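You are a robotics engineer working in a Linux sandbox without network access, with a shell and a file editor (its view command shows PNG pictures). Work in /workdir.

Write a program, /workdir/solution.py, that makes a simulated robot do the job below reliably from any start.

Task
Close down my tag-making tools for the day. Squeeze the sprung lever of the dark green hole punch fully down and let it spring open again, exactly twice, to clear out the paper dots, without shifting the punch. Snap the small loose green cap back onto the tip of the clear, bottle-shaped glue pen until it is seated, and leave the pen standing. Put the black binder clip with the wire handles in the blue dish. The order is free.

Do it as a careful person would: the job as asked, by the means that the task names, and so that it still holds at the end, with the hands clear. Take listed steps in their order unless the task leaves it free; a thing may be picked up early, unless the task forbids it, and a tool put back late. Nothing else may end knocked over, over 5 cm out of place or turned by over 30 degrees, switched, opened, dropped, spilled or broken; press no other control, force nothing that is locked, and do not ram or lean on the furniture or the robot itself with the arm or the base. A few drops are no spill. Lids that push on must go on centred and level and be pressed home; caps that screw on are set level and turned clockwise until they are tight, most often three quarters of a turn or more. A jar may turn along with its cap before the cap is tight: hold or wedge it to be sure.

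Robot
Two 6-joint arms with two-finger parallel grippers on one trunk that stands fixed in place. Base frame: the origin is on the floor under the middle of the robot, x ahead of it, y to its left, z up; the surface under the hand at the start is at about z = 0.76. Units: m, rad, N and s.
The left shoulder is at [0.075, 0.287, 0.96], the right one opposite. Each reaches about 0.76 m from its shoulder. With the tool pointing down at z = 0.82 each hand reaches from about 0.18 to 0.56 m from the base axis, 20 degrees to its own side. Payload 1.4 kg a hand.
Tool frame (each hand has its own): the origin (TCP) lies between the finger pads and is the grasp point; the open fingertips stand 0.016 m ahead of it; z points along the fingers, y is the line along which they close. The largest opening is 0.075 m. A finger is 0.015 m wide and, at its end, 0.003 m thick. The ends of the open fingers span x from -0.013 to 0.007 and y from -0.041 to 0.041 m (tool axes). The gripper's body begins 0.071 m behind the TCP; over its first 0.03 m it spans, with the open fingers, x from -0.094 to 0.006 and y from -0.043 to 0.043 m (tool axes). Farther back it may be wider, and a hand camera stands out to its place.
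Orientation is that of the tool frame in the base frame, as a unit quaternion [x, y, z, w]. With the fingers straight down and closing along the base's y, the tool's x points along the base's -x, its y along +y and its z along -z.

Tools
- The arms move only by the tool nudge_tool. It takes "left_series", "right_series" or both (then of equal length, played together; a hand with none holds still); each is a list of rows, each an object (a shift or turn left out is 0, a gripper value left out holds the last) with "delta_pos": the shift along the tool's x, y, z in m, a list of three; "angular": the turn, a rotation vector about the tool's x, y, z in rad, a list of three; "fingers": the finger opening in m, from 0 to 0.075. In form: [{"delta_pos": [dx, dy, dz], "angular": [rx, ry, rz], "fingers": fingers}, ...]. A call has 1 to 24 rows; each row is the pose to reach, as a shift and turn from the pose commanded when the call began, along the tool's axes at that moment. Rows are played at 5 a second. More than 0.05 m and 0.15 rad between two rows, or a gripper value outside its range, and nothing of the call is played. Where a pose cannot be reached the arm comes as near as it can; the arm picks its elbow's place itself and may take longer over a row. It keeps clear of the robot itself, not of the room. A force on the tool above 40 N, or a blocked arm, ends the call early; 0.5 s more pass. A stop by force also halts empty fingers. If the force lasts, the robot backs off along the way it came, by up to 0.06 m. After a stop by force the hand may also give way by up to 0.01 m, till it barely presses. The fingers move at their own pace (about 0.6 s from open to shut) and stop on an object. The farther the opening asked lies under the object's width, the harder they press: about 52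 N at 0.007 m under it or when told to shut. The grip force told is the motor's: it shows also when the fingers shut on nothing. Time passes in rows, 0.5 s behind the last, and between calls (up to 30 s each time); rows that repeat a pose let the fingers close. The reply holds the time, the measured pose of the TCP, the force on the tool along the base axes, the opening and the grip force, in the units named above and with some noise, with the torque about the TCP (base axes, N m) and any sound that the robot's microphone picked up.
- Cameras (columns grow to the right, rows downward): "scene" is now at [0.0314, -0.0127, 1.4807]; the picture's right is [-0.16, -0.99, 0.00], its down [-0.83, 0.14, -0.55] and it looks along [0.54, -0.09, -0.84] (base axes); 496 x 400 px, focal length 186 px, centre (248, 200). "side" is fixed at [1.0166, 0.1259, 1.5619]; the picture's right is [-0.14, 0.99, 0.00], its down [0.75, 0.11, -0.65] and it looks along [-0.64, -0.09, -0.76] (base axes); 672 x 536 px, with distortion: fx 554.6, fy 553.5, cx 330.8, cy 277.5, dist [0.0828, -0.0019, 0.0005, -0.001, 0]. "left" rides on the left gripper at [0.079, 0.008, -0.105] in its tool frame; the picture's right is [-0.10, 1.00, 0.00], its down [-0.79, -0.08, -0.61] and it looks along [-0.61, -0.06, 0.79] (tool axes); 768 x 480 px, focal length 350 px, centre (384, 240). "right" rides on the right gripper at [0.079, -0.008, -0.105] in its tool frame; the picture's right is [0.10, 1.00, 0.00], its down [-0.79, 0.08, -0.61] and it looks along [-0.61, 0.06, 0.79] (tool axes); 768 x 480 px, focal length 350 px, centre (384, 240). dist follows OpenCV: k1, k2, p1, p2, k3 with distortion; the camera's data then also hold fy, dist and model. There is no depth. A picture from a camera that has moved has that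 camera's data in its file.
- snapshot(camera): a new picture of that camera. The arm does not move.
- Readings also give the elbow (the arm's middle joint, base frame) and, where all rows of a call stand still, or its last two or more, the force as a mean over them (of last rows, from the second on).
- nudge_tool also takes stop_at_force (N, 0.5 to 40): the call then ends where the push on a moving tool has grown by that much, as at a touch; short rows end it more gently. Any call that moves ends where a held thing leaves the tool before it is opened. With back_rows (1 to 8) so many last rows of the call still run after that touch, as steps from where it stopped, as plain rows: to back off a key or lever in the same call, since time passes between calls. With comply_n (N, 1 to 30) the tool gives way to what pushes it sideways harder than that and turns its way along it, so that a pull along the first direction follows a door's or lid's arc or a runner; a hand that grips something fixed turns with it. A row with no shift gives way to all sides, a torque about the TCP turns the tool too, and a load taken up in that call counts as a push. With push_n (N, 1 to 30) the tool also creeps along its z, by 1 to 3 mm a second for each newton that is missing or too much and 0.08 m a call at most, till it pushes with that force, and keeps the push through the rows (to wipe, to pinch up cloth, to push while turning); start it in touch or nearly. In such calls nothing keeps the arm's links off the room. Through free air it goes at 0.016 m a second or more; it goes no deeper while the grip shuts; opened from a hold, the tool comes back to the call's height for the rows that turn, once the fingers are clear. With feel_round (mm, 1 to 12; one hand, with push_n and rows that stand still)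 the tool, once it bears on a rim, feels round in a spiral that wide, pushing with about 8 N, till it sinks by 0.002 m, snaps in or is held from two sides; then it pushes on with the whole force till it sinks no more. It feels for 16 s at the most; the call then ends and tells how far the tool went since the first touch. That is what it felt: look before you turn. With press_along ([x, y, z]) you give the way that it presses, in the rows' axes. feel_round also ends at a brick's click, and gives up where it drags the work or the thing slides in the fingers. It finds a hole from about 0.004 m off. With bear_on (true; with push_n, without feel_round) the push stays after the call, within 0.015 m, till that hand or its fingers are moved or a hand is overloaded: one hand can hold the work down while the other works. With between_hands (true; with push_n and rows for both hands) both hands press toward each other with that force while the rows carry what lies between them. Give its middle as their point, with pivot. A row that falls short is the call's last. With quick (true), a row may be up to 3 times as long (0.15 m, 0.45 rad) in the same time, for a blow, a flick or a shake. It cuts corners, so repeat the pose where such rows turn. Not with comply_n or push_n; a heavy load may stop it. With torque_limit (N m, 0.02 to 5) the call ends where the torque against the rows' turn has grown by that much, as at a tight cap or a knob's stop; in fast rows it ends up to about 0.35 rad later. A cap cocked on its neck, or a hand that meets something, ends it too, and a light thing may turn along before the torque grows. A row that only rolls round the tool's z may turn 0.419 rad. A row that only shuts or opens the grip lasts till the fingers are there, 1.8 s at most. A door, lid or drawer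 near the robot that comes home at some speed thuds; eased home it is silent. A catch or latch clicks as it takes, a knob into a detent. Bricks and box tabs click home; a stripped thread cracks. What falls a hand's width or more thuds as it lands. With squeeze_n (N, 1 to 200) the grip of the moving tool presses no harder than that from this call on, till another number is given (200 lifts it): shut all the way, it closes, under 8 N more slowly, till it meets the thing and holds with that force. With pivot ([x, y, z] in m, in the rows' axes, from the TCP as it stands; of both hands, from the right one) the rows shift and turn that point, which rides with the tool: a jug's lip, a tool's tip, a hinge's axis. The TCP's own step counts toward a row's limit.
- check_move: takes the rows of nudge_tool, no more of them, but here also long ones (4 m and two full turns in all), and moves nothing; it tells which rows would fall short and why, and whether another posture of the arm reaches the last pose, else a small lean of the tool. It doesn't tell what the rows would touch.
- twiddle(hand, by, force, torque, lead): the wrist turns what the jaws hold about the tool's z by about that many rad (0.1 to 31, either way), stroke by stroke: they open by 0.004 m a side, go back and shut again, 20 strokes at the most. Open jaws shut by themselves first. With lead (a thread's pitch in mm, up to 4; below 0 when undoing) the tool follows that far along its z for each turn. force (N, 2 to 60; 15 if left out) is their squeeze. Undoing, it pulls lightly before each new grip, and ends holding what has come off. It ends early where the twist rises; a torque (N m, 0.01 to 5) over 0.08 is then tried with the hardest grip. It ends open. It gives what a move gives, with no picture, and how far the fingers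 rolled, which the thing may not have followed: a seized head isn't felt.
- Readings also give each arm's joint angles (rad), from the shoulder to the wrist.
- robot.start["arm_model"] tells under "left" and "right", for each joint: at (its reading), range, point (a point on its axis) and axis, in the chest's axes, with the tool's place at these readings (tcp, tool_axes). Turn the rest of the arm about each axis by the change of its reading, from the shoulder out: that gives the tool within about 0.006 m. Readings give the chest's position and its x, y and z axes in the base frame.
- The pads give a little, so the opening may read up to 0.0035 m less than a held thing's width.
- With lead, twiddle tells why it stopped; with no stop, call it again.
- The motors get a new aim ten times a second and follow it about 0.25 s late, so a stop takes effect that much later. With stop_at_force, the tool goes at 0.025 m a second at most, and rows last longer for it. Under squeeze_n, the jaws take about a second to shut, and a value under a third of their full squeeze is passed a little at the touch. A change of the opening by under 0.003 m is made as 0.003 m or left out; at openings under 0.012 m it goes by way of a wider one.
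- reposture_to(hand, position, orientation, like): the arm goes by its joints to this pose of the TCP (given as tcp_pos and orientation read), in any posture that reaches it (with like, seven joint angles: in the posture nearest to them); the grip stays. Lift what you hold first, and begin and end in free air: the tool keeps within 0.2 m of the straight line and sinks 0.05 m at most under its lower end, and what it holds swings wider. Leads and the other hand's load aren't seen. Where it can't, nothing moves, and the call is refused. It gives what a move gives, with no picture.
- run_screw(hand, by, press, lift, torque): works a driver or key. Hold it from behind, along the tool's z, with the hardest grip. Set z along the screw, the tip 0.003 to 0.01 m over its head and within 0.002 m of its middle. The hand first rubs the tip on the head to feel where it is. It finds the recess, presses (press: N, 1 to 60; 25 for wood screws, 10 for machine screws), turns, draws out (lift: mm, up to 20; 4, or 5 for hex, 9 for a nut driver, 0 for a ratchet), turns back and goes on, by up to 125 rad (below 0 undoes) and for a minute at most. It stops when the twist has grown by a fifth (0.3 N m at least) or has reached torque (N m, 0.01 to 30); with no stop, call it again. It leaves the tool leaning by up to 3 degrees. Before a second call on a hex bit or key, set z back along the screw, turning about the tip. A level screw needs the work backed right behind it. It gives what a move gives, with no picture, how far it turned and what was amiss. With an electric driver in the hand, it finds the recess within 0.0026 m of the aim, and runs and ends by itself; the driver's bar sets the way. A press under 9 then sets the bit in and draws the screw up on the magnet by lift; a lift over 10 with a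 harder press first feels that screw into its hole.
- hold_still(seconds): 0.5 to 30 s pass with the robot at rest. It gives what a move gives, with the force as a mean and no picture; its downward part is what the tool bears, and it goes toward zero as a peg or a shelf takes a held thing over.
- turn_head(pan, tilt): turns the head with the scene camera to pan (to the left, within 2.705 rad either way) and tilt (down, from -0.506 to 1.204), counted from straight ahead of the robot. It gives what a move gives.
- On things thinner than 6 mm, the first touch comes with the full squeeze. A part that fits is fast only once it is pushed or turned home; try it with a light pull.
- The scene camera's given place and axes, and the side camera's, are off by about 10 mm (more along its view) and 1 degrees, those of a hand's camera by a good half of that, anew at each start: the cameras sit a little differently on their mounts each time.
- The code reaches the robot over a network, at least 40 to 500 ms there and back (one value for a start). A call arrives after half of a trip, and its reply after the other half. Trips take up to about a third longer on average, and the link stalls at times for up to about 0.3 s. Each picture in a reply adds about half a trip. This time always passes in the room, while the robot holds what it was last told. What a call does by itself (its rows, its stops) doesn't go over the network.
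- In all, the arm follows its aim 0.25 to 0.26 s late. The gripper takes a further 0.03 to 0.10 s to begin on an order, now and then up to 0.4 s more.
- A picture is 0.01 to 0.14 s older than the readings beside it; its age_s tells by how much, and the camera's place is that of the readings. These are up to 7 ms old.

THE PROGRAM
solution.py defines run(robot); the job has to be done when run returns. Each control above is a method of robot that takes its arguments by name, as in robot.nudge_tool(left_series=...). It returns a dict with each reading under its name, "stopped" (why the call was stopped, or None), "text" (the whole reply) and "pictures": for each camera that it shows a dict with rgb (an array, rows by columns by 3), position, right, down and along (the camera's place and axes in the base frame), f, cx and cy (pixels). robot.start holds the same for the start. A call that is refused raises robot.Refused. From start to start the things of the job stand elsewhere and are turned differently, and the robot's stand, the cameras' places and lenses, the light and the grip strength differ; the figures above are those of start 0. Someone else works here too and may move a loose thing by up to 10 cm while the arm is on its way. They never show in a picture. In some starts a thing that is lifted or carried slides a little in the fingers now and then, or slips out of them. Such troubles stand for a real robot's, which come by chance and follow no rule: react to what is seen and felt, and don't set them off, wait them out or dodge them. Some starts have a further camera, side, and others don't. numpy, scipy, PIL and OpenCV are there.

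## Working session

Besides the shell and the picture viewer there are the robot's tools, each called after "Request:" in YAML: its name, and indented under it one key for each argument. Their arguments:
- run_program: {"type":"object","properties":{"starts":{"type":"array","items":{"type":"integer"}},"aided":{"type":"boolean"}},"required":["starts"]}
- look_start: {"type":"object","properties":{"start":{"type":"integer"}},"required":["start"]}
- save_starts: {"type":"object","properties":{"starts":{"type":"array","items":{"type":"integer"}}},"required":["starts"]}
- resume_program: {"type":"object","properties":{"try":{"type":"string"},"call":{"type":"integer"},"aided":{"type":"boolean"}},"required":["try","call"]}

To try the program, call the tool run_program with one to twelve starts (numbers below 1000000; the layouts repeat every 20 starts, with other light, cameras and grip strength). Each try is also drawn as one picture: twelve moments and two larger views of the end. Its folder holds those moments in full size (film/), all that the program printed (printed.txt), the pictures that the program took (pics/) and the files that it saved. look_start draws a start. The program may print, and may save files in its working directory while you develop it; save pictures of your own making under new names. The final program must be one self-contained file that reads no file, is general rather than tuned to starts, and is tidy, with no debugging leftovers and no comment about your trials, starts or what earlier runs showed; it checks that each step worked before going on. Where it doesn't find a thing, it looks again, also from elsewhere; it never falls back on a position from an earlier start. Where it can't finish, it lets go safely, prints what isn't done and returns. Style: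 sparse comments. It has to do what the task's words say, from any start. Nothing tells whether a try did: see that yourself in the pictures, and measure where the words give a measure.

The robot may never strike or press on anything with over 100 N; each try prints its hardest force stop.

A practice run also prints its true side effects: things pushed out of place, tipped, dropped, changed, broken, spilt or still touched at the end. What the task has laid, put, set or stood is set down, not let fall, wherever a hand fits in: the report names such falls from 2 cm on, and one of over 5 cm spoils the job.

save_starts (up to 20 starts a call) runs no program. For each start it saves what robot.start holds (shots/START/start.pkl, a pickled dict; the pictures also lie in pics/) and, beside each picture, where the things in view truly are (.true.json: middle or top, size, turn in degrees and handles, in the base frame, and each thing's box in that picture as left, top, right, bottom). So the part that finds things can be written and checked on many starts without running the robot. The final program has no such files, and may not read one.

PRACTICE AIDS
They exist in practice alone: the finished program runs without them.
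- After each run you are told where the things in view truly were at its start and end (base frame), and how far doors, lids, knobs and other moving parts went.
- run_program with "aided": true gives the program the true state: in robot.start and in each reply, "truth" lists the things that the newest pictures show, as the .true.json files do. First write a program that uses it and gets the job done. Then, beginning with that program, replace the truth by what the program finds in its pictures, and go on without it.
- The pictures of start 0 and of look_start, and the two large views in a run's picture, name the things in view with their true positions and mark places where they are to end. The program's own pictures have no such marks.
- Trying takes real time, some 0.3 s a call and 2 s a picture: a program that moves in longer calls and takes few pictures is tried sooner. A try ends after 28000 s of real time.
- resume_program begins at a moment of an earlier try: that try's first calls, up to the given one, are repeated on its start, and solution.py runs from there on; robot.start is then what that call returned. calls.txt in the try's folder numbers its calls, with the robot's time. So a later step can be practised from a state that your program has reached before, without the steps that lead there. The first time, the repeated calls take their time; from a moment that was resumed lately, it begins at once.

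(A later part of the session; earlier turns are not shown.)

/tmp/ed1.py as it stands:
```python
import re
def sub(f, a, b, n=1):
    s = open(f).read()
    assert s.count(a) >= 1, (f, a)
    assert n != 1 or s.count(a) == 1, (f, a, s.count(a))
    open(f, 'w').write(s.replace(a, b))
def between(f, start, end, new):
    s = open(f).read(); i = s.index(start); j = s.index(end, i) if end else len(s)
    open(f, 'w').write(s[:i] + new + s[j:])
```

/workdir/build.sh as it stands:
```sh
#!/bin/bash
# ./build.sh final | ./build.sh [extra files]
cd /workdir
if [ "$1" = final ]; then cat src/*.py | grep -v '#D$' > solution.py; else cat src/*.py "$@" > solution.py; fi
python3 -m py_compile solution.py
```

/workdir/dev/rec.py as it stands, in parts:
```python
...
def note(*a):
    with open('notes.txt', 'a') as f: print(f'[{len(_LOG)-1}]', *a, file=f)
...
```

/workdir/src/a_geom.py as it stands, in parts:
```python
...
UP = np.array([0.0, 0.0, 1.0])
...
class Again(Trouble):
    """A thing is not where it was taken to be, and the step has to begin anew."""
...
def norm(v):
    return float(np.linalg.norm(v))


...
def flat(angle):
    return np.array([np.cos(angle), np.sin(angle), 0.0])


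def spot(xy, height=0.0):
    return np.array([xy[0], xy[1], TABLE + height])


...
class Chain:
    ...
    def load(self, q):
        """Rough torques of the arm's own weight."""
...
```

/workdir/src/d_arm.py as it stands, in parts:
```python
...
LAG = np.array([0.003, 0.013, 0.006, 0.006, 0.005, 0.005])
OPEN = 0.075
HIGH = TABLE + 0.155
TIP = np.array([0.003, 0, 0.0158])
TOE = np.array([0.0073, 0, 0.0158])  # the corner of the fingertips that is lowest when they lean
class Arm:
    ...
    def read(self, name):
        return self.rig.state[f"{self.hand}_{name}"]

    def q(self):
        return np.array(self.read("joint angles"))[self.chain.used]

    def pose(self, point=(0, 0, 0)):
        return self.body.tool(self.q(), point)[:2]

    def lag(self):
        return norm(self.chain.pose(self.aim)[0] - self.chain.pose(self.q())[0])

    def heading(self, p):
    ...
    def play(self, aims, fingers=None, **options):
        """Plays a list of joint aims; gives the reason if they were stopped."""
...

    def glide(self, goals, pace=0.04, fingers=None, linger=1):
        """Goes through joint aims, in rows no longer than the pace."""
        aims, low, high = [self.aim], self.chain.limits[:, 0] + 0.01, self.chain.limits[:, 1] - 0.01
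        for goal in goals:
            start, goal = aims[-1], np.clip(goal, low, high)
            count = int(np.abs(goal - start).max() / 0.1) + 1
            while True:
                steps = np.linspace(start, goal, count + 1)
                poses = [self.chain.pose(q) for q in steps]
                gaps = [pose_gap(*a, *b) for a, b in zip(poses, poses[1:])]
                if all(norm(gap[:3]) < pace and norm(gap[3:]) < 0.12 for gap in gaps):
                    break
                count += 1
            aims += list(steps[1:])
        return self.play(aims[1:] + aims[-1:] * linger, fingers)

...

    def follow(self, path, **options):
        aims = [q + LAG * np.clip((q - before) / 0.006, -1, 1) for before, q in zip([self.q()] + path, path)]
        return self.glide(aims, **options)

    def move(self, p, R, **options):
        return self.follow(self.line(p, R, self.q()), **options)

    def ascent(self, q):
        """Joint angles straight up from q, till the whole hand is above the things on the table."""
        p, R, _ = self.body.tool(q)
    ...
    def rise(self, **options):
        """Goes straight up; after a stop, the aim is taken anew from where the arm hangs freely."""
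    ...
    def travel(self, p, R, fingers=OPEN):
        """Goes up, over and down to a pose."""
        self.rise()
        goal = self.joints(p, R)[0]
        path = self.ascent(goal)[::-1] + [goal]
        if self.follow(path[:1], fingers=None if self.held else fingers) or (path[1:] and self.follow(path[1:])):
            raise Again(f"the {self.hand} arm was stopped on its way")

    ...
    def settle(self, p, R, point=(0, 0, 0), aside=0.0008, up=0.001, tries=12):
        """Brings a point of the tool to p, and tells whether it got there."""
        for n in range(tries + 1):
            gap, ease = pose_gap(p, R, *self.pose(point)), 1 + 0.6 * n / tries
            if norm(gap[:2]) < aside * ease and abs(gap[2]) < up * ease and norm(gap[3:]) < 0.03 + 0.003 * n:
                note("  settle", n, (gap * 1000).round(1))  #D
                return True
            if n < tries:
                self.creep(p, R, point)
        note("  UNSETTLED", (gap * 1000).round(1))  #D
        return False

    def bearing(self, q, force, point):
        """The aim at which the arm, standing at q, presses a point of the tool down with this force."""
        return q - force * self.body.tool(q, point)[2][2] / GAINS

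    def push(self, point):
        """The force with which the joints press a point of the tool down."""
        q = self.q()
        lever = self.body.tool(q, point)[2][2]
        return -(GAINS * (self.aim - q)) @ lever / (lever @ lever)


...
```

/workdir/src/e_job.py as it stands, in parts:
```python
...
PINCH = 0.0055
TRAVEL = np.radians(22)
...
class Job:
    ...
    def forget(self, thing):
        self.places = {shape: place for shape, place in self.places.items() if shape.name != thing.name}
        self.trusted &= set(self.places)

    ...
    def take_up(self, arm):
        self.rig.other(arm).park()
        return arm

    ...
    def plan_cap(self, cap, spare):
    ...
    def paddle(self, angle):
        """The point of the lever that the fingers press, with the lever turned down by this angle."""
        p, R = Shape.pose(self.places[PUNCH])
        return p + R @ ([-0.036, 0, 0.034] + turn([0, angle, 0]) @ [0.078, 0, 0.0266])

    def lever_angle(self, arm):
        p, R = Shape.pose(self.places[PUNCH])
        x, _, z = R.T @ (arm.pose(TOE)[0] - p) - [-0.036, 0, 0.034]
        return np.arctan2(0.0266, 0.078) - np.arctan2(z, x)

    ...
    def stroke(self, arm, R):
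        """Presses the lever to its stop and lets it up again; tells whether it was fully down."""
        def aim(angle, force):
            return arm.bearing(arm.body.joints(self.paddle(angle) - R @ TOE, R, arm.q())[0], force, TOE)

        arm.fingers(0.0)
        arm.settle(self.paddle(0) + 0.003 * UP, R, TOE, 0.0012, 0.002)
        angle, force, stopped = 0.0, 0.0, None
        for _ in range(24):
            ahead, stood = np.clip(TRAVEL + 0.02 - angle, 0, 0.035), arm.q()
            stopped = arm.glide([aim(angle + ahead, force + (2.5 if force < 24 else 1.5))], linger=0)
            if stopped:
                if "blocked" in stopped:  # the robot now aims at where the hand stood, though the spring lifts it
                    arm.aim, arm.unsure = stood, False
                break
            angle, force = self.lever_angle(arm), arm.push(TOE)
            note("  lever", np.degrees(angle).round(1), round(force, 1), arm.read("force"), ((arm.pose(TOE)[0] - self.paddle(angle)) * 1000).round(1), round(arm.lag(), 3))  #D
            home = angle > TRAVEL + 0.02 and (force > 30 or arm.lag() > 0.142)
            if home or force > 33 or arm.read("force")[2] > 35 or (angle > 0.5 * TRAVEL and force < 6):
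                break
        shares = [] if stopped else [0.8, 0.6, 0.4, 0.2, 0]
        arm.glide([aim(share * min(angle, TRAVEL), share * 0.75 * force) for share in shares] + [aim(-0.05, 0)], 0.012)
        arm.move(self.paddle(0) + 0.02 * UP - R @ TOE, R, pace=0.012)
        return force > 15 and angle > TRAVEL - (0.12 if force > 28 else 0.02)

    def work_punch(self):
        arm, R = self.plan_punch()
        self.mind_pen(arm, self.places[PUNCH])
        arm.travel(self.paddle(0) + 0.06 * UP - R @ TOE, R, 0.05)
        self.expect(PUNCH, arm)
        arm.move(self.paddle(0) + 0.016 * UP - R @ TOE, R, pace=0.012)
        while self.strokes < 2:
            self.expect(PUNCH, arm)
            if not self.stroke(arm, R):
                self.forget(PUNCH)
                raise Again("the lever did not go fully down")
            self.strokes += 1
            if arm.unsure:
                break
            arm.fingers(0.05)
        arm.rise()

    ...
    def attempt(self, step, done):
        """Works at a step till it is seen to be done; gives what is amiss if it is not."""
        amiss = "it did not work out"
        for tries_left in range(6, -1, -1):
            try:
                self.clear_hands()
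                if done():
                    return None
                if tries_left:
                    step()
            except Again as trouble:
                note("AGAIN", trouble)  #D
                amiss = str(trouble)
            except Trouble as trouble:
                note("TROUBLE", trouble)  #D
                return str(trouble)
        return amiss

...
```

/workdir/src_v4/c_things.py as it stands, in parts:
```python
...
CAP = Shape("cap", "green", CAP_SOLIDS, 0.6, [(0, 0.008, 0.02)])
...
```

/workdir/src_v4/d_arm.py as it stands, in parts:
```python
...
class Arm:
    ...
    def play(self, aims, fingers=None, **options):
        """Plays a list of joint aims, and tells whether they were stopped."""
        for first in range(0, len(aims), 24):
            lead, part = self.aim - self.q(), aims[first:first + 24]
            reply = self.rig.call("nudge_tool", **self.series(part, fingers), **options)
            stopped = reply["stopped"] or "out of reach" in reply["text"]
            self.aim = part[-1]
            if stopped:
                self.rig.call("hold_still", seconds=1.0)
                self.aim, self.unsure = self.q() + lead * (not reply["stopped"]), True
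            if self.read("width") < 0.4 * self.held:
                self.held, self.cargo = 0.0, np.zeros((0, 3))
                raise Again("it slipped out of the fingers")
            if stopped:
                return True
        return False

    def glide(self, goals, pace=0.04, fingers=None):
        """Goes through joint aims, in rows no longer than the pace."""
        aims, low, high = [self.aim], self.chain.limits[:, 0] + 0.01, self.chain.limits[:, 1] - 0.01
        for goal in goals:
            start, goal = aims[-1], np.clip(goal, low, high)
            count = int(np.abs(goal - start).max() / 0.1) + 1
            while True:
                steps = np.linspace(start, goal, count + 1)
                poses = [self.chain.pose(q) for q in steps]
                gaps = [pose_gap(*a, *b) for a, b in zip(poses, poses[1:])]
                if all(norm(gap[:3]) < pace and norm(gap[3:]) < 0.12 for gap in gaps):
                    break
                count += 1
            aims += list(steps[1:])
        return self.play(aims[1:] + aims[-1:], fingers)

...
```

View /workdir/runs/022_start15/film.png

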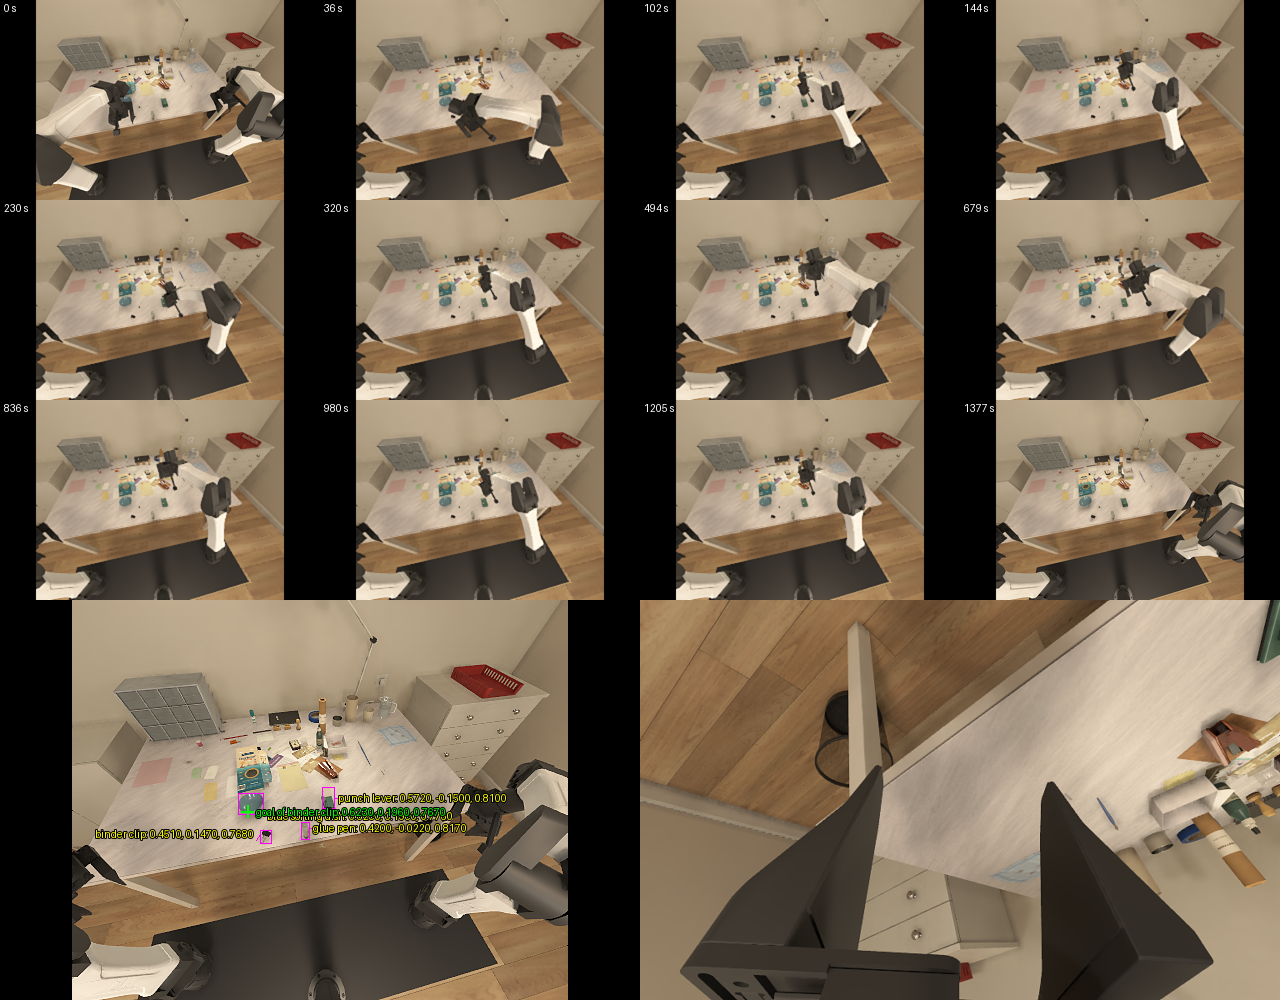

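```bash
cd /workdir && python3 - <<'E'
import pickle
L=pickle.load(open('/workdir/runs/022_start15/log.pkl','rb'))
for i in (55,56,79,80,81,82,83):
    print(i,L[i][2]['stopped'],[l for l in L[i][2]['text'].split('\n') if not l.startswith(('left','chest','head','right_j','right_e','right_tor','right_w','right_g'))],len(L[i][1]['right_series']))
E
```

```text
55 None ['t: 103.0', 'right_tcp_pos: [0.598, -0.1564, 0.7981]', 'right_orientation: [-0.107, 0.974, 0.054, 0.193]', 'right_force: [-4.5, -1.5, 25.8]', "right joints allow a turn about the tool's z of: [2.094, -2.094]"] 1
56 stopped in row 1 (right hand): the arm was blocked (hand on something outside); the commanded pose is now the measured one ['t: 104.4', 'right_tcp_pos: [0.6114, -0.1551, 0.8256]', 'right_orientation: [-0.106, 0.966, 0.057, 0.23]', 'right_force: [-6.6, -1.8, 7.4]', "right joints allow a turn about the tool's z of: [2.094, -2.094]", 'stops so far: 1', 'stopped in row 1 (right hand): the arm was blocked (hand on something outside); the commanded pose is now the measured one'] 1
79 None ['t: 131.4', 'right_tcp_pos: [0.5972, -0.1568, 0.7982]', 'right_orientation: [-0.107, 0.974, 0.056, 0.194]', 'right_force: [-0.1, 0.2, 25.3]', "right joints allow a turn about the tool's z of: [2.094, -2.094]", 'heard: thud', 'stops so far: 1'] 1
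80 None ['t: 132.3', 'right_tcp_pos: [0.5955, -0.1567, 0.7925]', 'right_orientation: [-0.107, 0.975, 0.054, 0.186]', 'right_force: [-5.6, -0.7, 26.4]', "right joints allow a turn about the tool's z of: [2.094, -2.094]", 'stops so far: 1'] 1
81 None ['t: 133.8', 'right_tcp_pos: [0.6182, -0.1537, 0.8247]', 'right_orientation: [-0.106, 0.963, 0.055, 0.24]', 'right_force: [-2.9, -2.3, 8.7]', "right joints allow a turn about the tool's z of: [2.094, -2.094]", 'stops so far: 1'] 1
82 None ['t: 134.9', 'right_tcp_pos: [0.6027, -0.1555, 0.8222]', 'right_orientation: [-0.106, 0.972, 0.055, 0.202]', 'right_force: [-8.6, -2.4, 9.3]', "right joints allow a turn about the tool's z of: [2.094, -2.094]", 'stops so far: 1'] 2
83 None ['t: 139.9', 'right_tcp_pos: [0.6259, -0.1476, 0.9563]', 'right_orientation: [-0.107, 0.929, 0.076, 0.346]', 'right_force: [6.0, -0.1, 0.5]', "right joints allow a turn about the tool's z of: [1.92, -2.094]", 'stops so far: 1'] 21
```

```bash
cd /workdir && python3 - <<'E'
exec(open('/tmp/ed1.py').read())
f='src/d_arm.py'
sub(f,'def glide(self, goals, pace=0.04, fingers=None, linger=1):','def glide(self, goals, pace=0.04, fingers=None):')
sub(f,'return self.play(aims[1:] + aims[-1:] * linger, fingers)','return self.play(aims[1:] + aims[-1:], fingers)')
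sub(f,'''    def lag(self):
        return norm(self.chain.pose(self.aim)[0] - self.chain.pose(self.q())[0])
''','''    def apart(self, q1, q2):
        return norm(self.chain.pose(q1)[0] - self.chain.pose(q2)[0])
''')
sub(f,'''    def follow(self, path, **options):
        aims = [q + LAG * np.clip((q - before) / 0.006, -1, 1) for before, q in zip([self.q()] + path, path)]
        return self.glide(aims, **options)
''','''    def follow(self, path, **options):
        """Goes along joint angles through free air; tells whether it failed to."""
        aims = [q + LAG * np.clip((q - before) / 0.006, -1, 1) for before, q in zip([self.q()] + path, path)]
        stopped = self.glide(aims, **options)
        if self.apart(self.aim, self.q()) > 0.04:
            note("ASTRAY", self.apart(self.aim, self.q()))  #D
            self.aim, self.unsure, stopped = self.q(), True, True
        return bool(stopped)
''')
sub(f,'''        note("  UNSETTLED", (gap * 1000).round(1))  #D
        return False
''','''        note("  UNSETTLED", (gap * 1000).round(1))  #D
        if norm(gap[:3]) > 0.02:
            self.unsure = True
            raise Again(f"the {self.hand} hand could not get to its place")
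        return False
''')
sub(f,'''OPEN = 0.075
''','''LEAD = 0.138  # with its aim any farther from the hand, the robot takes the arm to be blocked
OPEN = 0.075
''')
f='src/e_job.py'
between(f,"        angle, force, stopped = 0.0, 0.0, None","    def work_punch",'''        most = min(29, 20 * LEAD / arm.apart(aim(TRAVEL, 20), aim(TRAVEL, 0)))
        angle, force, full, shares = 0.0, 0.0, 0, [0.8, 0.6, 0.4, 0.2, 0]
        for _ in range(20):
            stood, ahead = arm.q(), np.clip(TRAVEL + 0.02 - angle, 0, 0.035)
            full += force + 2.5 > most
            stopped = arm.glide([aim(angle + ahead, min(force + 2.5, most))])
            if stopped or self.lever_angle(arm) < angle - 0.1:
                arm.aim, arm.unsure, shares = stood, True, []  # the robot now aims at where the hand stood
                break
            angle, force = self.lever_angle(arm), arm.push(TOE)
            note("  lever", np.degrees(angle).round(1), round(force, 1), arm.read("force"), ((arm.pose(TOE)[0] - self.paddle(angle)) * 1000).round(1), round(arm.apart(arm.aim, arm.q()), 3), round(most, 1))  #D
            if full == 2 or arm.read("force")[2] > 35 or (angle > 0.5 * TRAVEL and force < 6):
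                break
        arm.glide([aim(share * min(angle, TRAVEL), share * 0.75 * force) for share in shares] + [aim(-0.05, 0)], 0.012)
        arm.move(self.paddle(0) + 0.02 * UP - R @ TOE, R, pace=0.012)
        return force > 15 and angle > TRAVEL - (0.12 if force > 27 else 0.02)

''')
E
grep -n "stopped" src/d_arm.py | head -20
cat > dev/lever.py <<'E'


_la = Job.lever_angle
def _lever(self, arm):
    a = _la(self, arm)
    if a > 0.36 and getattr(self, '_n', 0) != len(_LOG):
        self._n = len(_LOG)
        r = self.rig.robot.r.snapshot(camera=arm.hand)
        note('  TLEV', round(np.degrees(a), 1), round(arm.push(TOE), 1), [(t['now'], t['pivot']) for t in r['truth'] if t['name'] == 'punch lever'])
    return a
Job.lever_angle = _lever
Job.pen_capped = lambda s: True
Job.clip_stowed = lambda s: True
E
./build.sh dev/rec.py dev/lever.py
```

```text
75:        """Plays a list of joint aims; gives the reason if they were stopped."""
79:            stopped = reply["stopped"] or ("out of reach" in reply["text"] and "out of reach")
81:            if stopped:
83:                self.aim, self.unsure = self.q() + lead * (not reply["stopped"]), True
87:            if stopped:
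88:                return stopped
121:        stopped = self.glide(aims, **options)
124:            self.aim, self.unsure, stopped = self.q(), True, True
125:        return bool(stopped)
153:            raise Again(f"the {self.hand} arm was stopped on its way")
```

Request:
run_program:
  starts: [15,55]
  aided: true

```text
start 15: the program ran to its end; ended at 152 s after 87 calls; force stops 0; side effects: none; picture: runs/023_start15/film.png
truly, at the start (base frame, m): punch lever middle [0.57, -0.15, 0.81], turned to -0.0 degrees (shut 0.0, open 22.0); glue pen middle [0.42, -0.022, 0.817], turned 6.0 degrees; binder clip middle [0.451, 0.147, 0.768], turned 57.0 degrees; blue sorting dish middle [0.623, 0.196, 0.776], turned -10.0 degrees; cap of the glue pen middle [0.55, 0.08, 0.769], turned -90.0 degrees; one-hole punch middle [0.555, -0.15, 0.78], turned -90.0 degrees
truly, at the end (base frame, m): punch lever middle [0.572, -0.15, 0.81], turned to -0.0 degrees (shut 0.0, open 22.0); glue pen middle [0.42, -0.022, 0.817], turned 6.0 degrees; binder clip middle [0.451, 0.147, 0.768], turned 57.0 degrees; blue sorting dish middle [0.623, 0.196, 0.776], turned -10.0 degrees
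truly, parts that move: punch lever turns from 0 (shut) to 22 (open) degrees: -0 at the start, -0 to 22 on the way, -0 at the end; blue side tab of the game carton turns from -5 (shut) to 150 (open) degrees: -0 at the start, -0 to -0 on the way, -0 at the end; barcode flap of the game carton turns from -5 (shut) to 150 (open) degrees: -0 at the start, -0 to -0 on the way, -0 at the end; stapler arm turns from 0 (shut) to 7 (open) degrees: -0 at the start, -0 to -0 on the way, -0 at the end; staple magazine turns from 0 (shut) to 4 (open) degrees: -0 at the start, -0 to -0 on the way, -0 at the end

start 55: the program ran to its end; ended at 134 s after 92 calls; force stops 0; side effects: none; picture: runs/023_start55/film.png
truly, at the start (base frame, m): punch lever middle [0.57, -0.15, 0.81], turned to -0.0 degrees (shut 0.0, open 22.0); glue pen middle [0.42, -0.022, 0.817], turned 6.0 degrees; binder clip middle [0.451, 0.147, 0.768], turned 57.0 degrees; blue sorting dish middle [0.623, 0.196, 0.776], turned -10.0 degrees; cap of the glue pen middle [0.55, 0.08, 0.769], turned -90.0 degrees
truly, at the end (base frame, m): punch lever middle [0.572, -0.15, 0.81], turned to -0.0 degrees (shut 0.0, open 22.0); glue pen middle [0.42, -0.022, 0.817], turned 6.0 degrees; binder clip middle [0.451, 0.147, 0.768], turned 57.0 degrees; blue sorting dish middle [0.623, 0.196, 0.776], turned -10.0 degrees
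truly, parts that move: punch lever turns from 0 (shut) to 22 (open) degrees: -0 at the start, -0 to 22 on the way, -0 at the end; blue side tab of the game carton turns from -5 (shut) to 150 (open) degrees: -0 at the start, -0 to -0 on the way, -0 at the end; barcode flap of the game carton turns from -5 (shut) to 150 (open) degrees: -0 at the start, -0 to -0 on the way, -0 at the end; stapler arm turns from 0 (shut) to 7 (open) degrees: -0 at the start, -0 to -0 on the way, -0 at the end; staple magazine turns from 0 (shut) to 4 (open) degrees: -0 at the start, -0 to -0 on the way, -0 at the end
```

```bash
cd /workdir && for s in 15 55; do echo $s; grep -v TRUE runs/023_start$s/notes.txt | cut -c1-130 | grep -v "lever [0-9]\." | grep -v "lever 1" | tail -n +8; done
```

```text
15
[37]   check glue pen 0.7 1.0 [-0.3 -0.5  0. ] 0.7
[40]   BLIND hole punch
[42]   check hole punch 0.89 0.21 [ 0.1 -1.9 63.7] 0.85
[46]   settle 3 [ 0.2 -0.3 -0.8  1.3 -7.8  3.1]
[54]   lever 20.6 18.6 [-0.9, -0.5, 21.1] [-2.4 -1.6  0.1] 0.108 23.5
[55]   TLEV 23.1 21.3 [(20.0, [0.519, -0.15, 0.794])]
[55]   lever 23.1 21.3 [-3.3, -0.3, 24.3] [-2.9 -1.8  0.2] 0.122 23.5
[56] REPLY ['heard: thud']
[56]   TLEV 26.7 22.8 [(22.0, [0.519, -0.15, 0.794])]
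[56]   lever 26.7 22.8 [0.5, -0.2, 26.0] [-4.5 -1.1  0.6] 0.131 23.5
[57]   TLEV 27.2 23.7 [(22.0, [0.52, -0.15, 0.794])]
[57]   lever 27.2 23.7 [-2.8, -1.3, 26.6] [-4.1 -2.3  0.6] 0.135 23.5
[61]   check hole punch 0.89 0.16 [ 0.7 -2.3 83.1] 0.85
[64]   settle 2 [  0.1   0.1  -0.5   5.3 -16.    1.9]
[73]   TLEV 23.8 21.0 [(20.2, [0.52, -0.15, 0.794])]
[73]   lever 23.8 21.0 [-1.1, -0.1, 22.8] [-2.4 -2.3  0.2] 0.121 23.5
[74] REPLY ['heard: thud']
[74]   TLEV 26.7 23.1 [(21.9, [0.52, -0.15, 0.794])]
[74]   lever 26.7 23.1 [-4.0, -0.9, 25.1] [-3.6 -2.3  0.5] 0.132 23.5
[75]   TLEV 26.7 23.9 [(22.0, [0.52, -0.15, 0.794])]
[75]   lever 26.7 23.9 [-4.5, -0.3, 26.9] [-2.9 -2.2  0.4] 0.136 23.5
55
[37]   check glue pen 0.68 1.0 [0.5 0.4 0. ] 0.68
[40]   BLIND hole punch
[42]   check hole punch 0.88 0.16 [-0.8 -2.4 96.6] 0.84
[45]   settle 2 [  1.1  -0.2  -1.3   2.8 -13.4  -0.3]
[54]   TLEV 22.9 20.8 [(19.9, [0.519, -0.15, 0.794])]
[54]   lever 22.9 20.8 [-2.2, -0.6, 23.6] [-2.1 -2.3  0.2] 0.121 23.4
[55] REPLY ['heard: thud']
[55]   TLEV 25.9 22.8 [(21.9, [0.519, -0.15, 0.794])]
[55]   lever 25.9 22.8 [-5.0, -1.5, 25.1] [-3.3 -1.5  0.4] 0.132 23.4
[56]   TLEV 26.1 23.6 [(22.0, [0.519, -0.15, 0.794])]
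[56]   lever 26.1 23.6 [-0.9, -0.5, 26.9] [-3.2 -1.5  0.4] 0.136 23.4
[57]   TLEV 26.1 23.7 [(22.0, [0.519, -0.15, 0.794])]
[57]   lever 26.1 23.7 [-0.8, -0.9, 26.3] [-3.2 -1.5  0.4] 0.136 23.4
[61]   check hole punch 0.88 0.14 [ 0.2 -2.2 94. ] 0.83
[66]   settle 4 [  0.5   0.1   1.4   5.6 -17.6   0.7]
[74]   lever 20.4 18.2 [-5.1, -0.6, 20.6] [-2.2 -1.6  0.1] 0.106 23.4
[75]   TLEV 22.8 20.7 [(20.3, [0.52, -0.15, 0.794])]
[75]   lever 22.8 20.7 [-5.8, -2.1, 22.4] [-1.4 -2.6  0.1] 0.12 23.4
[76] REPLY ['heard: thud']
[76]   TLEV 25.5 22.8 [(21.7, [0.52, -0.15, 0.794])]
[76]   lever 25.5 22.8 [-2.6, -0.8, 24.9] [-3.1 -3.2  0.4] 0.131 23.4
[77]   TLEV 26.1 23.7 [(22.0, [0.52, -0.15, 0.794])]
[77]   lever 26.1 23.7 [-6.5, -1.5, 25.2] [-3.3 -2.5  0.4] 0.135 23.4
[78]   TLEV 26.1 23.8 [(22.0, [0.52, -0.15, 0.794])]
[78]   lever 26.1 23.8 [-4.8, -1.9, 26.2] [-3.4 -2.1  0.4] 0.136 23.4
```

```bash
cd /workdir && python3 - <<'E'
exec(open('/tmp/ed1.py').read())
f='src/d_arm.py'
sub(f,'"""Plays a list of joint aims; gives the reason if they were stopped."""','"""Plays a list of joint aims, and tells whether they were stopped."""')
sub(f,'''reply["stopped"] or ("out of reach" in reply["text"] and "out of reach")''','''reply["stopped"] or "out of reach" in reply["text"]''')
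sub(f,'''                return stopped
        return None
''','''                return True
        return False
''')
sub(f,"return bool(stopped)","return stopped")
f='src/e_job.py'
sub(f,'''            except Trouble as trouble:
                note("TROUBLE", trouble)  #D
                return str(trouble)
''','''            except Exception as trouble:
                note("TROUBLE", trouble, "" if isinstance(trouble, Trouble) else _tb.format_exc())  #D
                return str(trouble) or repr(trouble)
''')
sub(f,'''            except Trouble as trouble:
                print(f"The hands''','''            except Exception as trouble:
                print(f"The hands''')
E
cat > dev/knock.py <<'E'


_cp = Job.cap_pen
def _knock(self):
    if not getattr(self, 'knocked', 0) and CAP in self.places:
        self.knocked = 1
        cap = self.places[CAP]
        rng = np.random.default_rng(int(abs(self.rig.robot.start['left_force'][0]) * 1000 + cap[0] * 1e5) % 9999)
        arm, R = self.plan_cap(spot(cap, PINCH), CAP)
        d = flat(rng.uniform(0, 6.28))
        self.take_up(arm).travel(spot(cap, 0.06) - 0.018 * d - R @ TOE, R, 0.0)
        arm.settle(spot(cap, 0.0135) - 0.018 * d, R, TOE)
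        arm.move(spot(cap, 0.0145) + 0.014 * d - R @ TOE, R, pace=0.008)
        arm.rise()
        note('KNOCK', d)
        self.forget(CAP)
        raise Again('knocked')
    return _cp(self)
Job.cap_pen = _knock
Job.clip_stowed = lambda s: True
Job.punched = lambda s: True
E
./build.sh dev/rec.py dev/knock.py
```

```text
(no output)
```

Request:
run_program:
  starts: [2,5,8,12]
  aided: true

```text
start 2: the program ran to its end; ended at 258 s after 152 calls; force stops 0; side effects: none; picture: runs/024_start2/film.png
truly, at the start (base frame, m): punch lever middle [0.297, -0.156, 0.81], turned to -0.0 degrees (shut 0.0, open 22.0); glue pen middle [0.387, 0.057, 0.817], turned -159.0 degrees; binder clip middle [0.5, 0.138, 0.768], turned 18.0 degrees; blue sorting dish middle [0.615, 0.086, 0.776], turned 20.0 degrees; one-hole punch middle [0.286, -0.145, 0.78], turned -135.0 degrees; cap of the glue pen middle [0.445, 0.021, 0.769], turned -135.0 degrees; stapler arm middle [0.426, -0.324, 0.774], turned to -0.0 degrees (shut 0.0, open 7.0); staple magazine middle [0.408, -0.338, 0.774], turned to -0.0 degrees (shut 0.0, open 4.0); rose-gold stapler middle [0.402, -0.347, 0.774], turned -32.0 degrees; cream hang card with a checked header middle [0.547, -0.199, 0.762], turned -130.0 degrees; brown kraft card middle [0.439, -0.353, 0.76], turned -101.0 degrees; plain white card middle [0.573, -0.209, 0.76], turned -142.0 degrees; aged tan card middle [0.512, -0.32, 0.761], turned -180.0 degrees; blue side tab of the game carton middle [0.626, -0.104, 0.772], turned to -0.0 degrees (shut -5.0, open 150.0); strip of tape backing middle [0.52, -0.346, 0.762], its own corners [[0.522, -0.331, 0.763], [0.51, -0.357, 0.762], [0.517, -0.361, 0.762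], [0.528, -0.333, 0.763]], 100% lying open; windmill postage stamp middle [0.622, -0.23, 0.762], turned -131.0 degrees
truly, at the end (base frame, m): punch lever middle [0.297, -0.156, 0.81], turned to -0.0 degrees (shut 0.0, open 22.0); glue pen middle [0.387, 0.057, 0.817], turned -159.0 degrees; binder clip middle [0.5, 0.138, 0.768], turned 18.0 degrees; blue sorting dish middle [0.615, 0.086, 0.776], turned 20.0 degrees; strip of white gauze middle [0.187, -0.442, 0.761], its own corners [[0.221, -0.377, 0.761], [0.124, -0.485, 0.76], [0.152, -0.509, 0.76], [0.248, -0.398, 0.762]], 96% lying open; art brush middle [0.315, -0.576, 0.765], turned -45.0 degrees; pale yellow card middle [0.421, -0.46, 0.76], turned -141.0 degrees; rose-gold stapler middle [0.402, -0.347, 0.774], turned -32.0 degrees; staple magazine middle [0.408, -0.338, 0.774], turned to -0.0 degrees (shut 0.0, open 4.0); cut-out tea card middle [0.452, -0.519, 0.764], turned -149.0 degrees; stapler arm middle [0.426, -0.324, 0.774], turned to -0.0 degrees (shut 0.0, open 7.0); open white scrap box middle [0.477, -0.53, 0.782], turned -139.0 degrees; brown kraft card middle [0.439, -0.353, 0.76], turned -101.0 degrees; narrow dust flap of the white box middle [0.518, -0.48, 0.81], turned to -0.0 degrees (shut 155.0, open 0.0); cut-out ticket card middle [0.49, -0.56, 0.764], turned -123.0 degrees; cap of the craft glue middle [0.574, -0.503, 0.884], turned 177.0 degrees
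truly, parts that move: punch lever turns from 0 (shut) to 22 (open) degrees: -0 at the start, -0 to -0 on the way, -0 at the end; stapler arm turns from 0 (shut) to 7 (open) degrees: -0 at the start, -0 to -0 on the way, -0 at the end; staple magazine turns from 0 (shut) to 4 (open) degrees: -0 at the start, -0 to -0 on the way, -0 at the end; blue side tab of the game carton turns from -5 (shut) to 150 (open) degrees: -0 at the start, -0 to -0 on the way, -0 at the end; narrow dust flap of the white box turns from 155 (shut) to 0 (open) degrees: -0 at the start, -0 to -0 on the way, -0 at the end; barcode flap of the game carton turns from -5 (shut) to 150 (open) degrees: -0 at the start, -0 to -0 on the way, -0 at the end

start 5: the program ran to its end; ended at 344 s after 197 calls; force stops 0; side effects: none; picture: runs/024_start5/film.png
truly, at the start (base frame, m): punch lever middle [0.297, -0.156, 0.81], turned to -0.0 degrees (shut 0.0, open 22.0); glue pen middle [0.313, -0.044, 0.817], turned -103.0 degrees; binder clip middle [0.467, 0.087, 0.768], turned 22.0 degrees; blue sorting dish middle [0.641, 0.234, 0.776], turned 15.0 degrees; one-hole punch middle [0.286, -0.145, 0.78], turned -135.0 degrees; cap of the glue pen middle [0.445, 0.021, 0.769], turned -135.0 degrees; stapler arm middle [0.426, -0.324, 0.774], turned to -0.0 degrees (shut 0.0, open 7.0); staple magazine middle [0.408, -0.337, 0.774], turned to -0.0 degrees (shut 0.0, open 4.0); rose-gold stapler middle [0.402, -0.347, 0.774], turned -32.0 degrees; cream hang card with a checked header middle [0.547, -0.199, 0.762], turned -130.0 degrees; brown kraft card middle [0.439, -0.353, 0.76], turned -101.0 degrees; plain white card middle [0.573, -0.209, 0.76], turned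 -142.0 degrees; aged tan card middle [0.512, -0.32, 0.761], turned -180.0 degrees; blue side tab of the game carton middle [0.626, -0.104, 0.772], turned to -0.0 degrees (shut -5.0, open 150.0); strip of tape backing middle [0.52, -0.346, 0.762], its own corners [[0.522, -0.331, 0.763], [0.51, -0.357, 0.762], [0.517, -0.361, 0.762], [0.528, -0.333, 0.763]], 100% lying open; strip of white gauze middle [0.187, -0.442, 0.761], its own corners [[0.221, -0.377, 0.761], [0.124, -0.485, 0.76], [0.152, -0.509, 0.76], [0.248, -0.398, 0.762]], 96% lying open
truly, at the end (base frame, m): punch lever middle [0.297, -0.156, 0.81], turned to -0.0 degrees (shut 0.0, open 22.0); glue pen middle [0.313, -0.044, 0.817], turned -103.0 degrees; binder clip middle [0.515, 0.043, 0.768], turned 26.0 degrees; blue sorting dish middle [0.641, 0.234, 0.776], turned 15.0 degrees; strip of white gauze middle [0.187, -0.442, 0.761], its own corners [[0.221, -0.377, 0.761], [0.124, -0.485, 0.76], [0.152, -0.509, 0.76], [0.248, -0.398, 0.762]], 96% lying open; art brush middle [0.315, -0.576, 0.765], turned -45.0 degrees; rose-gold stapler middle [0.402, -0.347, 0.774], turned -32.0 degrees; pale yellow card middle [0.421, -0.46, 0.76], turned -141.0 degrees; staple magazine middle [0.408, -0.337, 0.774], turned to -0.0 degrees (shut 0.0, open 4.0); cut-out tea card middle [0.452, -0.519, 0.764], turned -149.0 degrees; stapler arm middle [0.426, -0.324, 0.774], turned to -0.0 degrees (shut 0.0, open 7.0); open white scrap box middle [0.477, -0.53, 0.782], turned -139.0 degrees; brown kraft card middle [0.439, -0.353, 0.76], turned -101.0 degrees; narrow dust flap of the white box middle [0.518, -0.48, 0.81], turned to -0.0 degrees (shut 155.0, open 0.0); cut-out ticket card middle [0.49, -0.56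, 0.764], turned -123.0 degrees; strip of peeled liner middle [0.51, -0.461, 0.764], turned -152.0 degrees
truly, parts that move: punch lever turns from 0 (shut) to 22 (open) degrees: -0 at the start, -0 to -0 on the way, -0 at the end; stapler arm turns from 0 (shut) to 7 (open) degrees: -0 at the start, -0 to -0 on the way, -0 at the end; staple magazine turns from 0 (shut) to 4 (open) degrees: -0 at the start, -0 to -0 on the way, -0 at the end; blue side tab of the game carton turns from -5 (shut) to 150 (open) degrees: -0 at the start, -0 to -0 on the way, -0 at the end; narrow dust flap of the white box turns from 155 (shut) to 0 (open) degrees: -0 at the start, -0 to -0 on the way, -0 at the end; barcode flap of the game carton turns from -5 (shut) to 150 (open) degrees: -0 at the start, -0 to -0 on the way, -0 at the end

start 8: the program ran to its end; ended at 277 s after 174 calls; force stops 0; side effects: none; picture: runs/024_start8/film.png
truly, at the start (base frame, m): punch lever middle [0.333, -0.191, 0.81], turned to -0.0 degrees (shut 0.0, open 22.0); glue pen middle [0.545, -0.042, 0.817], turned 165.0 degrees; binder clip middle [0.482, 0.156, 0.768], turned 96.0 degrees; blue sorting dish middle [0.629, 0.198, 0.776], turned 54.0 degrees; rose-gold stapler middle [0.437, -0.382, 0.774], turned -32.0 degrees; art brush middle [0.35, -0.612, 0.765], turned -45.0 degrees; staple magazine middle [0.444, -0.373, 0.774], turned to -0.0 degrees (shut 0.0, open 4.0); pale yellow card middle [0.456, -0.495, 0.76], turned -141.0 degrees; stapler arm middle [0.461, -0.359, 0.774], turned to -0.0 degrees (shut 0.0, open 7.0); brown kraft card middle [0.475, -0.388, 0.76], turned -101.0 degrees; cut-out tea card middle [0.488, -0.555, 0.764],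 turned -149.0 degrees; cap of the glue pen middle [0.481, -0.014, 0.769], turned -135.0 degrees; open white scrap box middle [0.513, -0.565, 0.782], turned -139.0 degrees; narrow dust flap of the white box middle [0.553, -0.515, 0.81], turned to -0.0 degrees (shut 155.0, open 0.0); piece of inked corrugated board middle [0.55, -0.486, 0.762], turned -135.0 degrees; strip of peeled liner middle [0.546, -0.496, 0.764], turned -152.0 degrees
truly, at the end (base frame, m): punch lever middle [0.333, -0.191, 0.81], turned to -0.0 degrees (shut 0.0, open 22.0); glue pen middle [0.546, -0.042, 0.817], turned 165.0 degrees; binder clip middle [0.482, 0.156, 0.768], turned 96.0 degrees; blue sorting dish middle [0.629, 0.198, 0.776], turned 54.0 degrees; strip of white gauze middle [0.223, -0.477, 0.761], its own corners [[0.257, -0.412, 0.761], [0.16, -0.521, 0.76], [0.187, -0.544, 0.76], [0.283, -0.434, 0.762]], 96% lying open; art brush middle [0.35, -0.612, 0.765], turned -45.0 degrees; rose-gold stapler middle [0.437, -0.382, 0.774], turned -32.0 degrees; pale yellow card middle [0.456, -0.495, 0.76], turned -141.0 degrees; staple magazine middle [0.444, -0.373, 0.774], turned to -0.0 degrees (shut 0.0, open 4.0); stapler arm middle [0.461, -0.359, 0.774], turned to -0.0 degrees (shut 0.0, open 7.0); brown kraft card middle [0.475, -0.388, 0.76], turned -101.0 degrees; cut-out tea card middle [0.488, -0.555, 0.764], turned -149.0 degrees; open white scrap box middle [0.513, -0.565, 0.782], turned -139.0 degrees; narrow dust flap of the white box middle [0.553, -0.515, 0.81], turned to -0.0 degrees (shut 155.0, open 0.0); piece of inked corrugated board middle [0.55, -0.486, 0.762], turned -135.0 degrees; strip of peeled liner middle [0.546, -0.496, 0.764], turned -152.0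 degrees
truly, parts that move: punch lever turns from 0 (shut) to 22 (open) degrees: -0 at the start, -0 to -0 on the way, -0 at the end; staple magazine turns from 0 (shut) to 4 (open) degrees: -0 at the start, -0 to -0 on the way, -0 at the end; stapler arm turns from 0 (shut) to 7 (open) degrees: -0 at the start, -0 to -0 on the way, -0 at the end; narrow dust flap of the white box turns from 155 (shut) to 0 (open) degrees: -0 at the start, -0 to -0 on the way, -0 at the end; barcode flap of the game carton turns from -5 (shut) to 150 (open) degrees: -0 at the start, -0 to -0 on the way, -0 at the end; blue side tab of the game carton turns from -5 (shut) to 150 (open) degrees: -0 at the start, -0 to -0 on the way, -0 at the end; punch pin slides from 0 (shut) to 5 (open) mm: -0 at the start, -0 to -0 on the way, -0 at the end

start 12: the program ran to its end; ended at 212 s after 107 calls; force stops 0; side effects: none; picture: runs/024_start12/film.png
truly, at the start (base frame, m): punch lever middle [0.262, -0.191, 0.81], turned to -0.0 degrees (shut 0.0, open 22.0); glue pen middle [0.347, -0.17, 0.817], turned 0.0 degrees; binder clip middle [0.546, 0.045, 0.768], turned -134.0 degrees; blue sorting dish middle [0.537, 0.198, 0.776], turned -37.0 degrees; one-hole punch middle [0.251, -0.18, 0.78], turned -135.0 degrees; stapler arm middle [0.39, -0.359, 0.774], turned to -0.0 degrees (shut 0.0, open 7.0); staple magazine middle [0.373, -0.373, 0.774], turned to -0.0 degrees (shut 0.0, open 4.0); rose-gold stapler middle [0.366, -0.382, 0.774], turned -32.0 degrees; brown kraft card middle [0.404, -0.388, 0.76], turned -101.0 degrees; cream hang card with a checked header middle [0.511, -0.235, 0.762], turned -130.0 degrees; aged tan card middle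 [0.477, -0.356, 0.761], turned -180.0 degrees; plain white card middle [0.538, -0.244, 0.76], turned -142.0 degrees; cap of the glue pen middle [0.41, -0.014, 0.769], turned -135.0 degrees; strip of tape backing middle [0.485, -0.381, 0.762], its own corners [[0.486, -0.366, 0.763], [0.475, -0.392, 0.762], [0.482, -0.396, 0.762], [0.493, -0.368, 0.763]], 100% lying open; thin torn strip middle [0.525, -0.383, 0.76], its own corners [[0.53, -0.36, 0.76], [0.511, -0.402, 0.76], [0.514, -0.405, 0.76], [0.53, -0.384, 0.76]], 100% lying open; windmill postage stamp middle [0.587, -0.266, 0.762], turned -131.0 degrees
truly, at the end (base frame, m): punch lever middle [0.262, -0.191, 0.81], turned to -0.0 degrees (shut 0.0, open 22.0); glue pen middle [0.347, -0.171, 0.817], turned 0.0 degrees; binder clip middle [0.546, 0.045, 0.768], turned -134.0 degrees; blue sorting dish middle [0.537, 0.198, 0.776], turned -37.0 degrees; rose-gold stapler middle [0.366, -0.382, 0.774], turned -32.0 degrees; pale yellow card middle [0.385, -0.495, 0.76], turned -141.0 degrees; art brush middle [0.279, -0.612, 0.765], turned -45.0 degrees; staple magazine middle [0.373, -0.373, 0.774], turned to -0.0 degrees (shut 0.0, open 4.0); stapler arm middle [0.39, -0.359, 0.774], turned to -0.0 degrees (shut 0.0, open 7.0); brown kraft card middle [0.404, -0.388, 0.76], turned -101.0 degrees; cut-out tea card middle [0.417, -0.555, 0.764], turned -149.0 degrees; narrow dust flap of the white box middle [0.482, -0.515, 0.81], turned to -0.0 degrees (shut 155.0, open 0.0); open white scrap box middle [0.442, -0.565, 0.782], turned -139.0 degrees; cap of the craft glue middle [0.539, -0.539, 0.884], turned 177.0 degrees; piece of inked corrugated board middle [0.479, -0.486, 0.762], turned -135.0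 degrees; strip of peeled liner middle [0.475, -0.497, 0.764], turned -152.0 degrees
truly, parts that move: punch lever turns from 0 (shut) to 22 (open) degrees: -0 at the start, -0 to -0 on the way, -0 at the end; stapler arm turns from 0 (shut) to 7 (open) degrees: -0 at the start, -0 to -0 on the way, -0 at the end; staple magazine turns from 0 (shut) to 4 (open) degrees: -0 at the start, -0 to -0 on the way, -0 at the end; narrow dust flap of the white box turns from 155 (shut) to 0 (open) degrees: -0 at the start, -0 to -0 on the way, -0 at the end; barcode flap of the game carton turns from -5 (shut) to 150 (open) degrees: -0 at the start, -0 to -0 on the way, -0 at the end; blue side tab of the game carton turns from -5 (shut) to 150 (open) degrees: -0 at the start, -0 to -0 on the way, -0 at the end
```

```bash
cd /workdir && python3 sumry.py 024
```

```text
024_start2 minlink 4|cap:0.82, 0.7, 0.6|pen:0.79|punch:0.84|clip:0.81|dish:0.86|cap 2.387|@45 KNOCK [-0.7882 -0.6154 0. ]|@45 AGAIN knocked|@52 cap:0.6, 0.68, 0.6[0.4421 0.006 4.1953]|stand rig R|@81 UNSETTLED [ 0.1 -0.3 -1.8 -0.4 -5.2 0.3]|@91 cap:0.88, 0.74, 0.6[ 0.4066 -0.023 0. ]|cap 1.903|axis 0.34 [-0.25 0.75 0. ]|snap@7.5|@149 capped 0.9 1.0 [0.5 0.1 0. ]|@151 capped 0.9 1.0 [-0. 0.2 0. ]
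024_start5 minlink 4|cap:0.89, 0.77, 0.6|pen:0.77|punch:0.78|clip:0.86|dish:0.89|cap 1.223 R|@47 KNOCK [ 0.9238 -0.3829 0. ]|@47 AGAIN knocked|@55 cap:0.77, 0.88, 0.6[0.4568 0.0075 5.7865]|@59 REPLY ['right hand would fall short: row 6, 7, 8 (row 6: joint 4 at its end (1 is at the shoulder); short by 0.113 m and 4.8 rad; another posture of the arm reaches the last pose)']|@61 REPLY ['left hand would fall short: row 6, 7, 8 (row 6: joint 6 at its end (1 is at the shoulder); short by 0.043 m and 2.042 rad; another posture of the arm reaches the last pose)']|stand lef|@92 cap:0.7, 0.9, 0.6[0.4056 0.013 1.3235]|stand lef|@127 UNSETTLED [ 1.6 -1.3 -2.9 -4.8 -13.1 -3.9]|@138 cap:0.89, 0.75, 0.6[0.3253 0.0634 0. ]|cap 0.913|@159 held 0.99 [ 0.2 -2.1] 0.0113 0.9|snap@9.0|@194 capped 0.93 1.0 [ 0.3 -0.6 0. ]|@196 capped 0.93 1.0 [0.2 0.1 0. ]
024_start8 minlink 4|cap:0.9, 0.76, 0.6|pen:0.83|punch:0.88|clip:0.88|dish:0.9|cap 1.830|@52 KNOCK [-0.9732 0.23 0. ]|@52 AGAIN knocked|@59 cap:0.7, 0.89, 0.6[ 0.4645 -0.0008 2.8764]|stand rig R|@97 cap:0.9, 0.76, 0.6[ 0.3422 -0.0768 0. ]|cap 1.721|@129 held 0.98 [-0.1 -2.2] 0.0112 0.88|snap@9.0|@171 capped 0.89 1.0 [1. 0.3 0. ]|@173 capped 0.89 1.0 [ 0.1 -0.2 0. ]
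024_start12 minlink 4|cap:0.88, 0.75, 0.6|pen:0.79|punch:0.83|clip:0.84|dish:0.9|cap 0.954 R|@47 KNOCK [ 0.6201 -0.7845 0. ]|@47 AGAIN knocked|@53 cap:0.91, 0.76, 0.6[ 0.4229 -0.0301 0. ]|cap 0.954 R|snap@6.0|@103 capped 0.92 1.0 [ 0.1 -0.8 0. ]|@105 capped 0.92 1.0 [0.2 0.2 0. ]
```

```bash
cd /workdir && ./build.sh dev/rec.py
```

```text
(no output)
```

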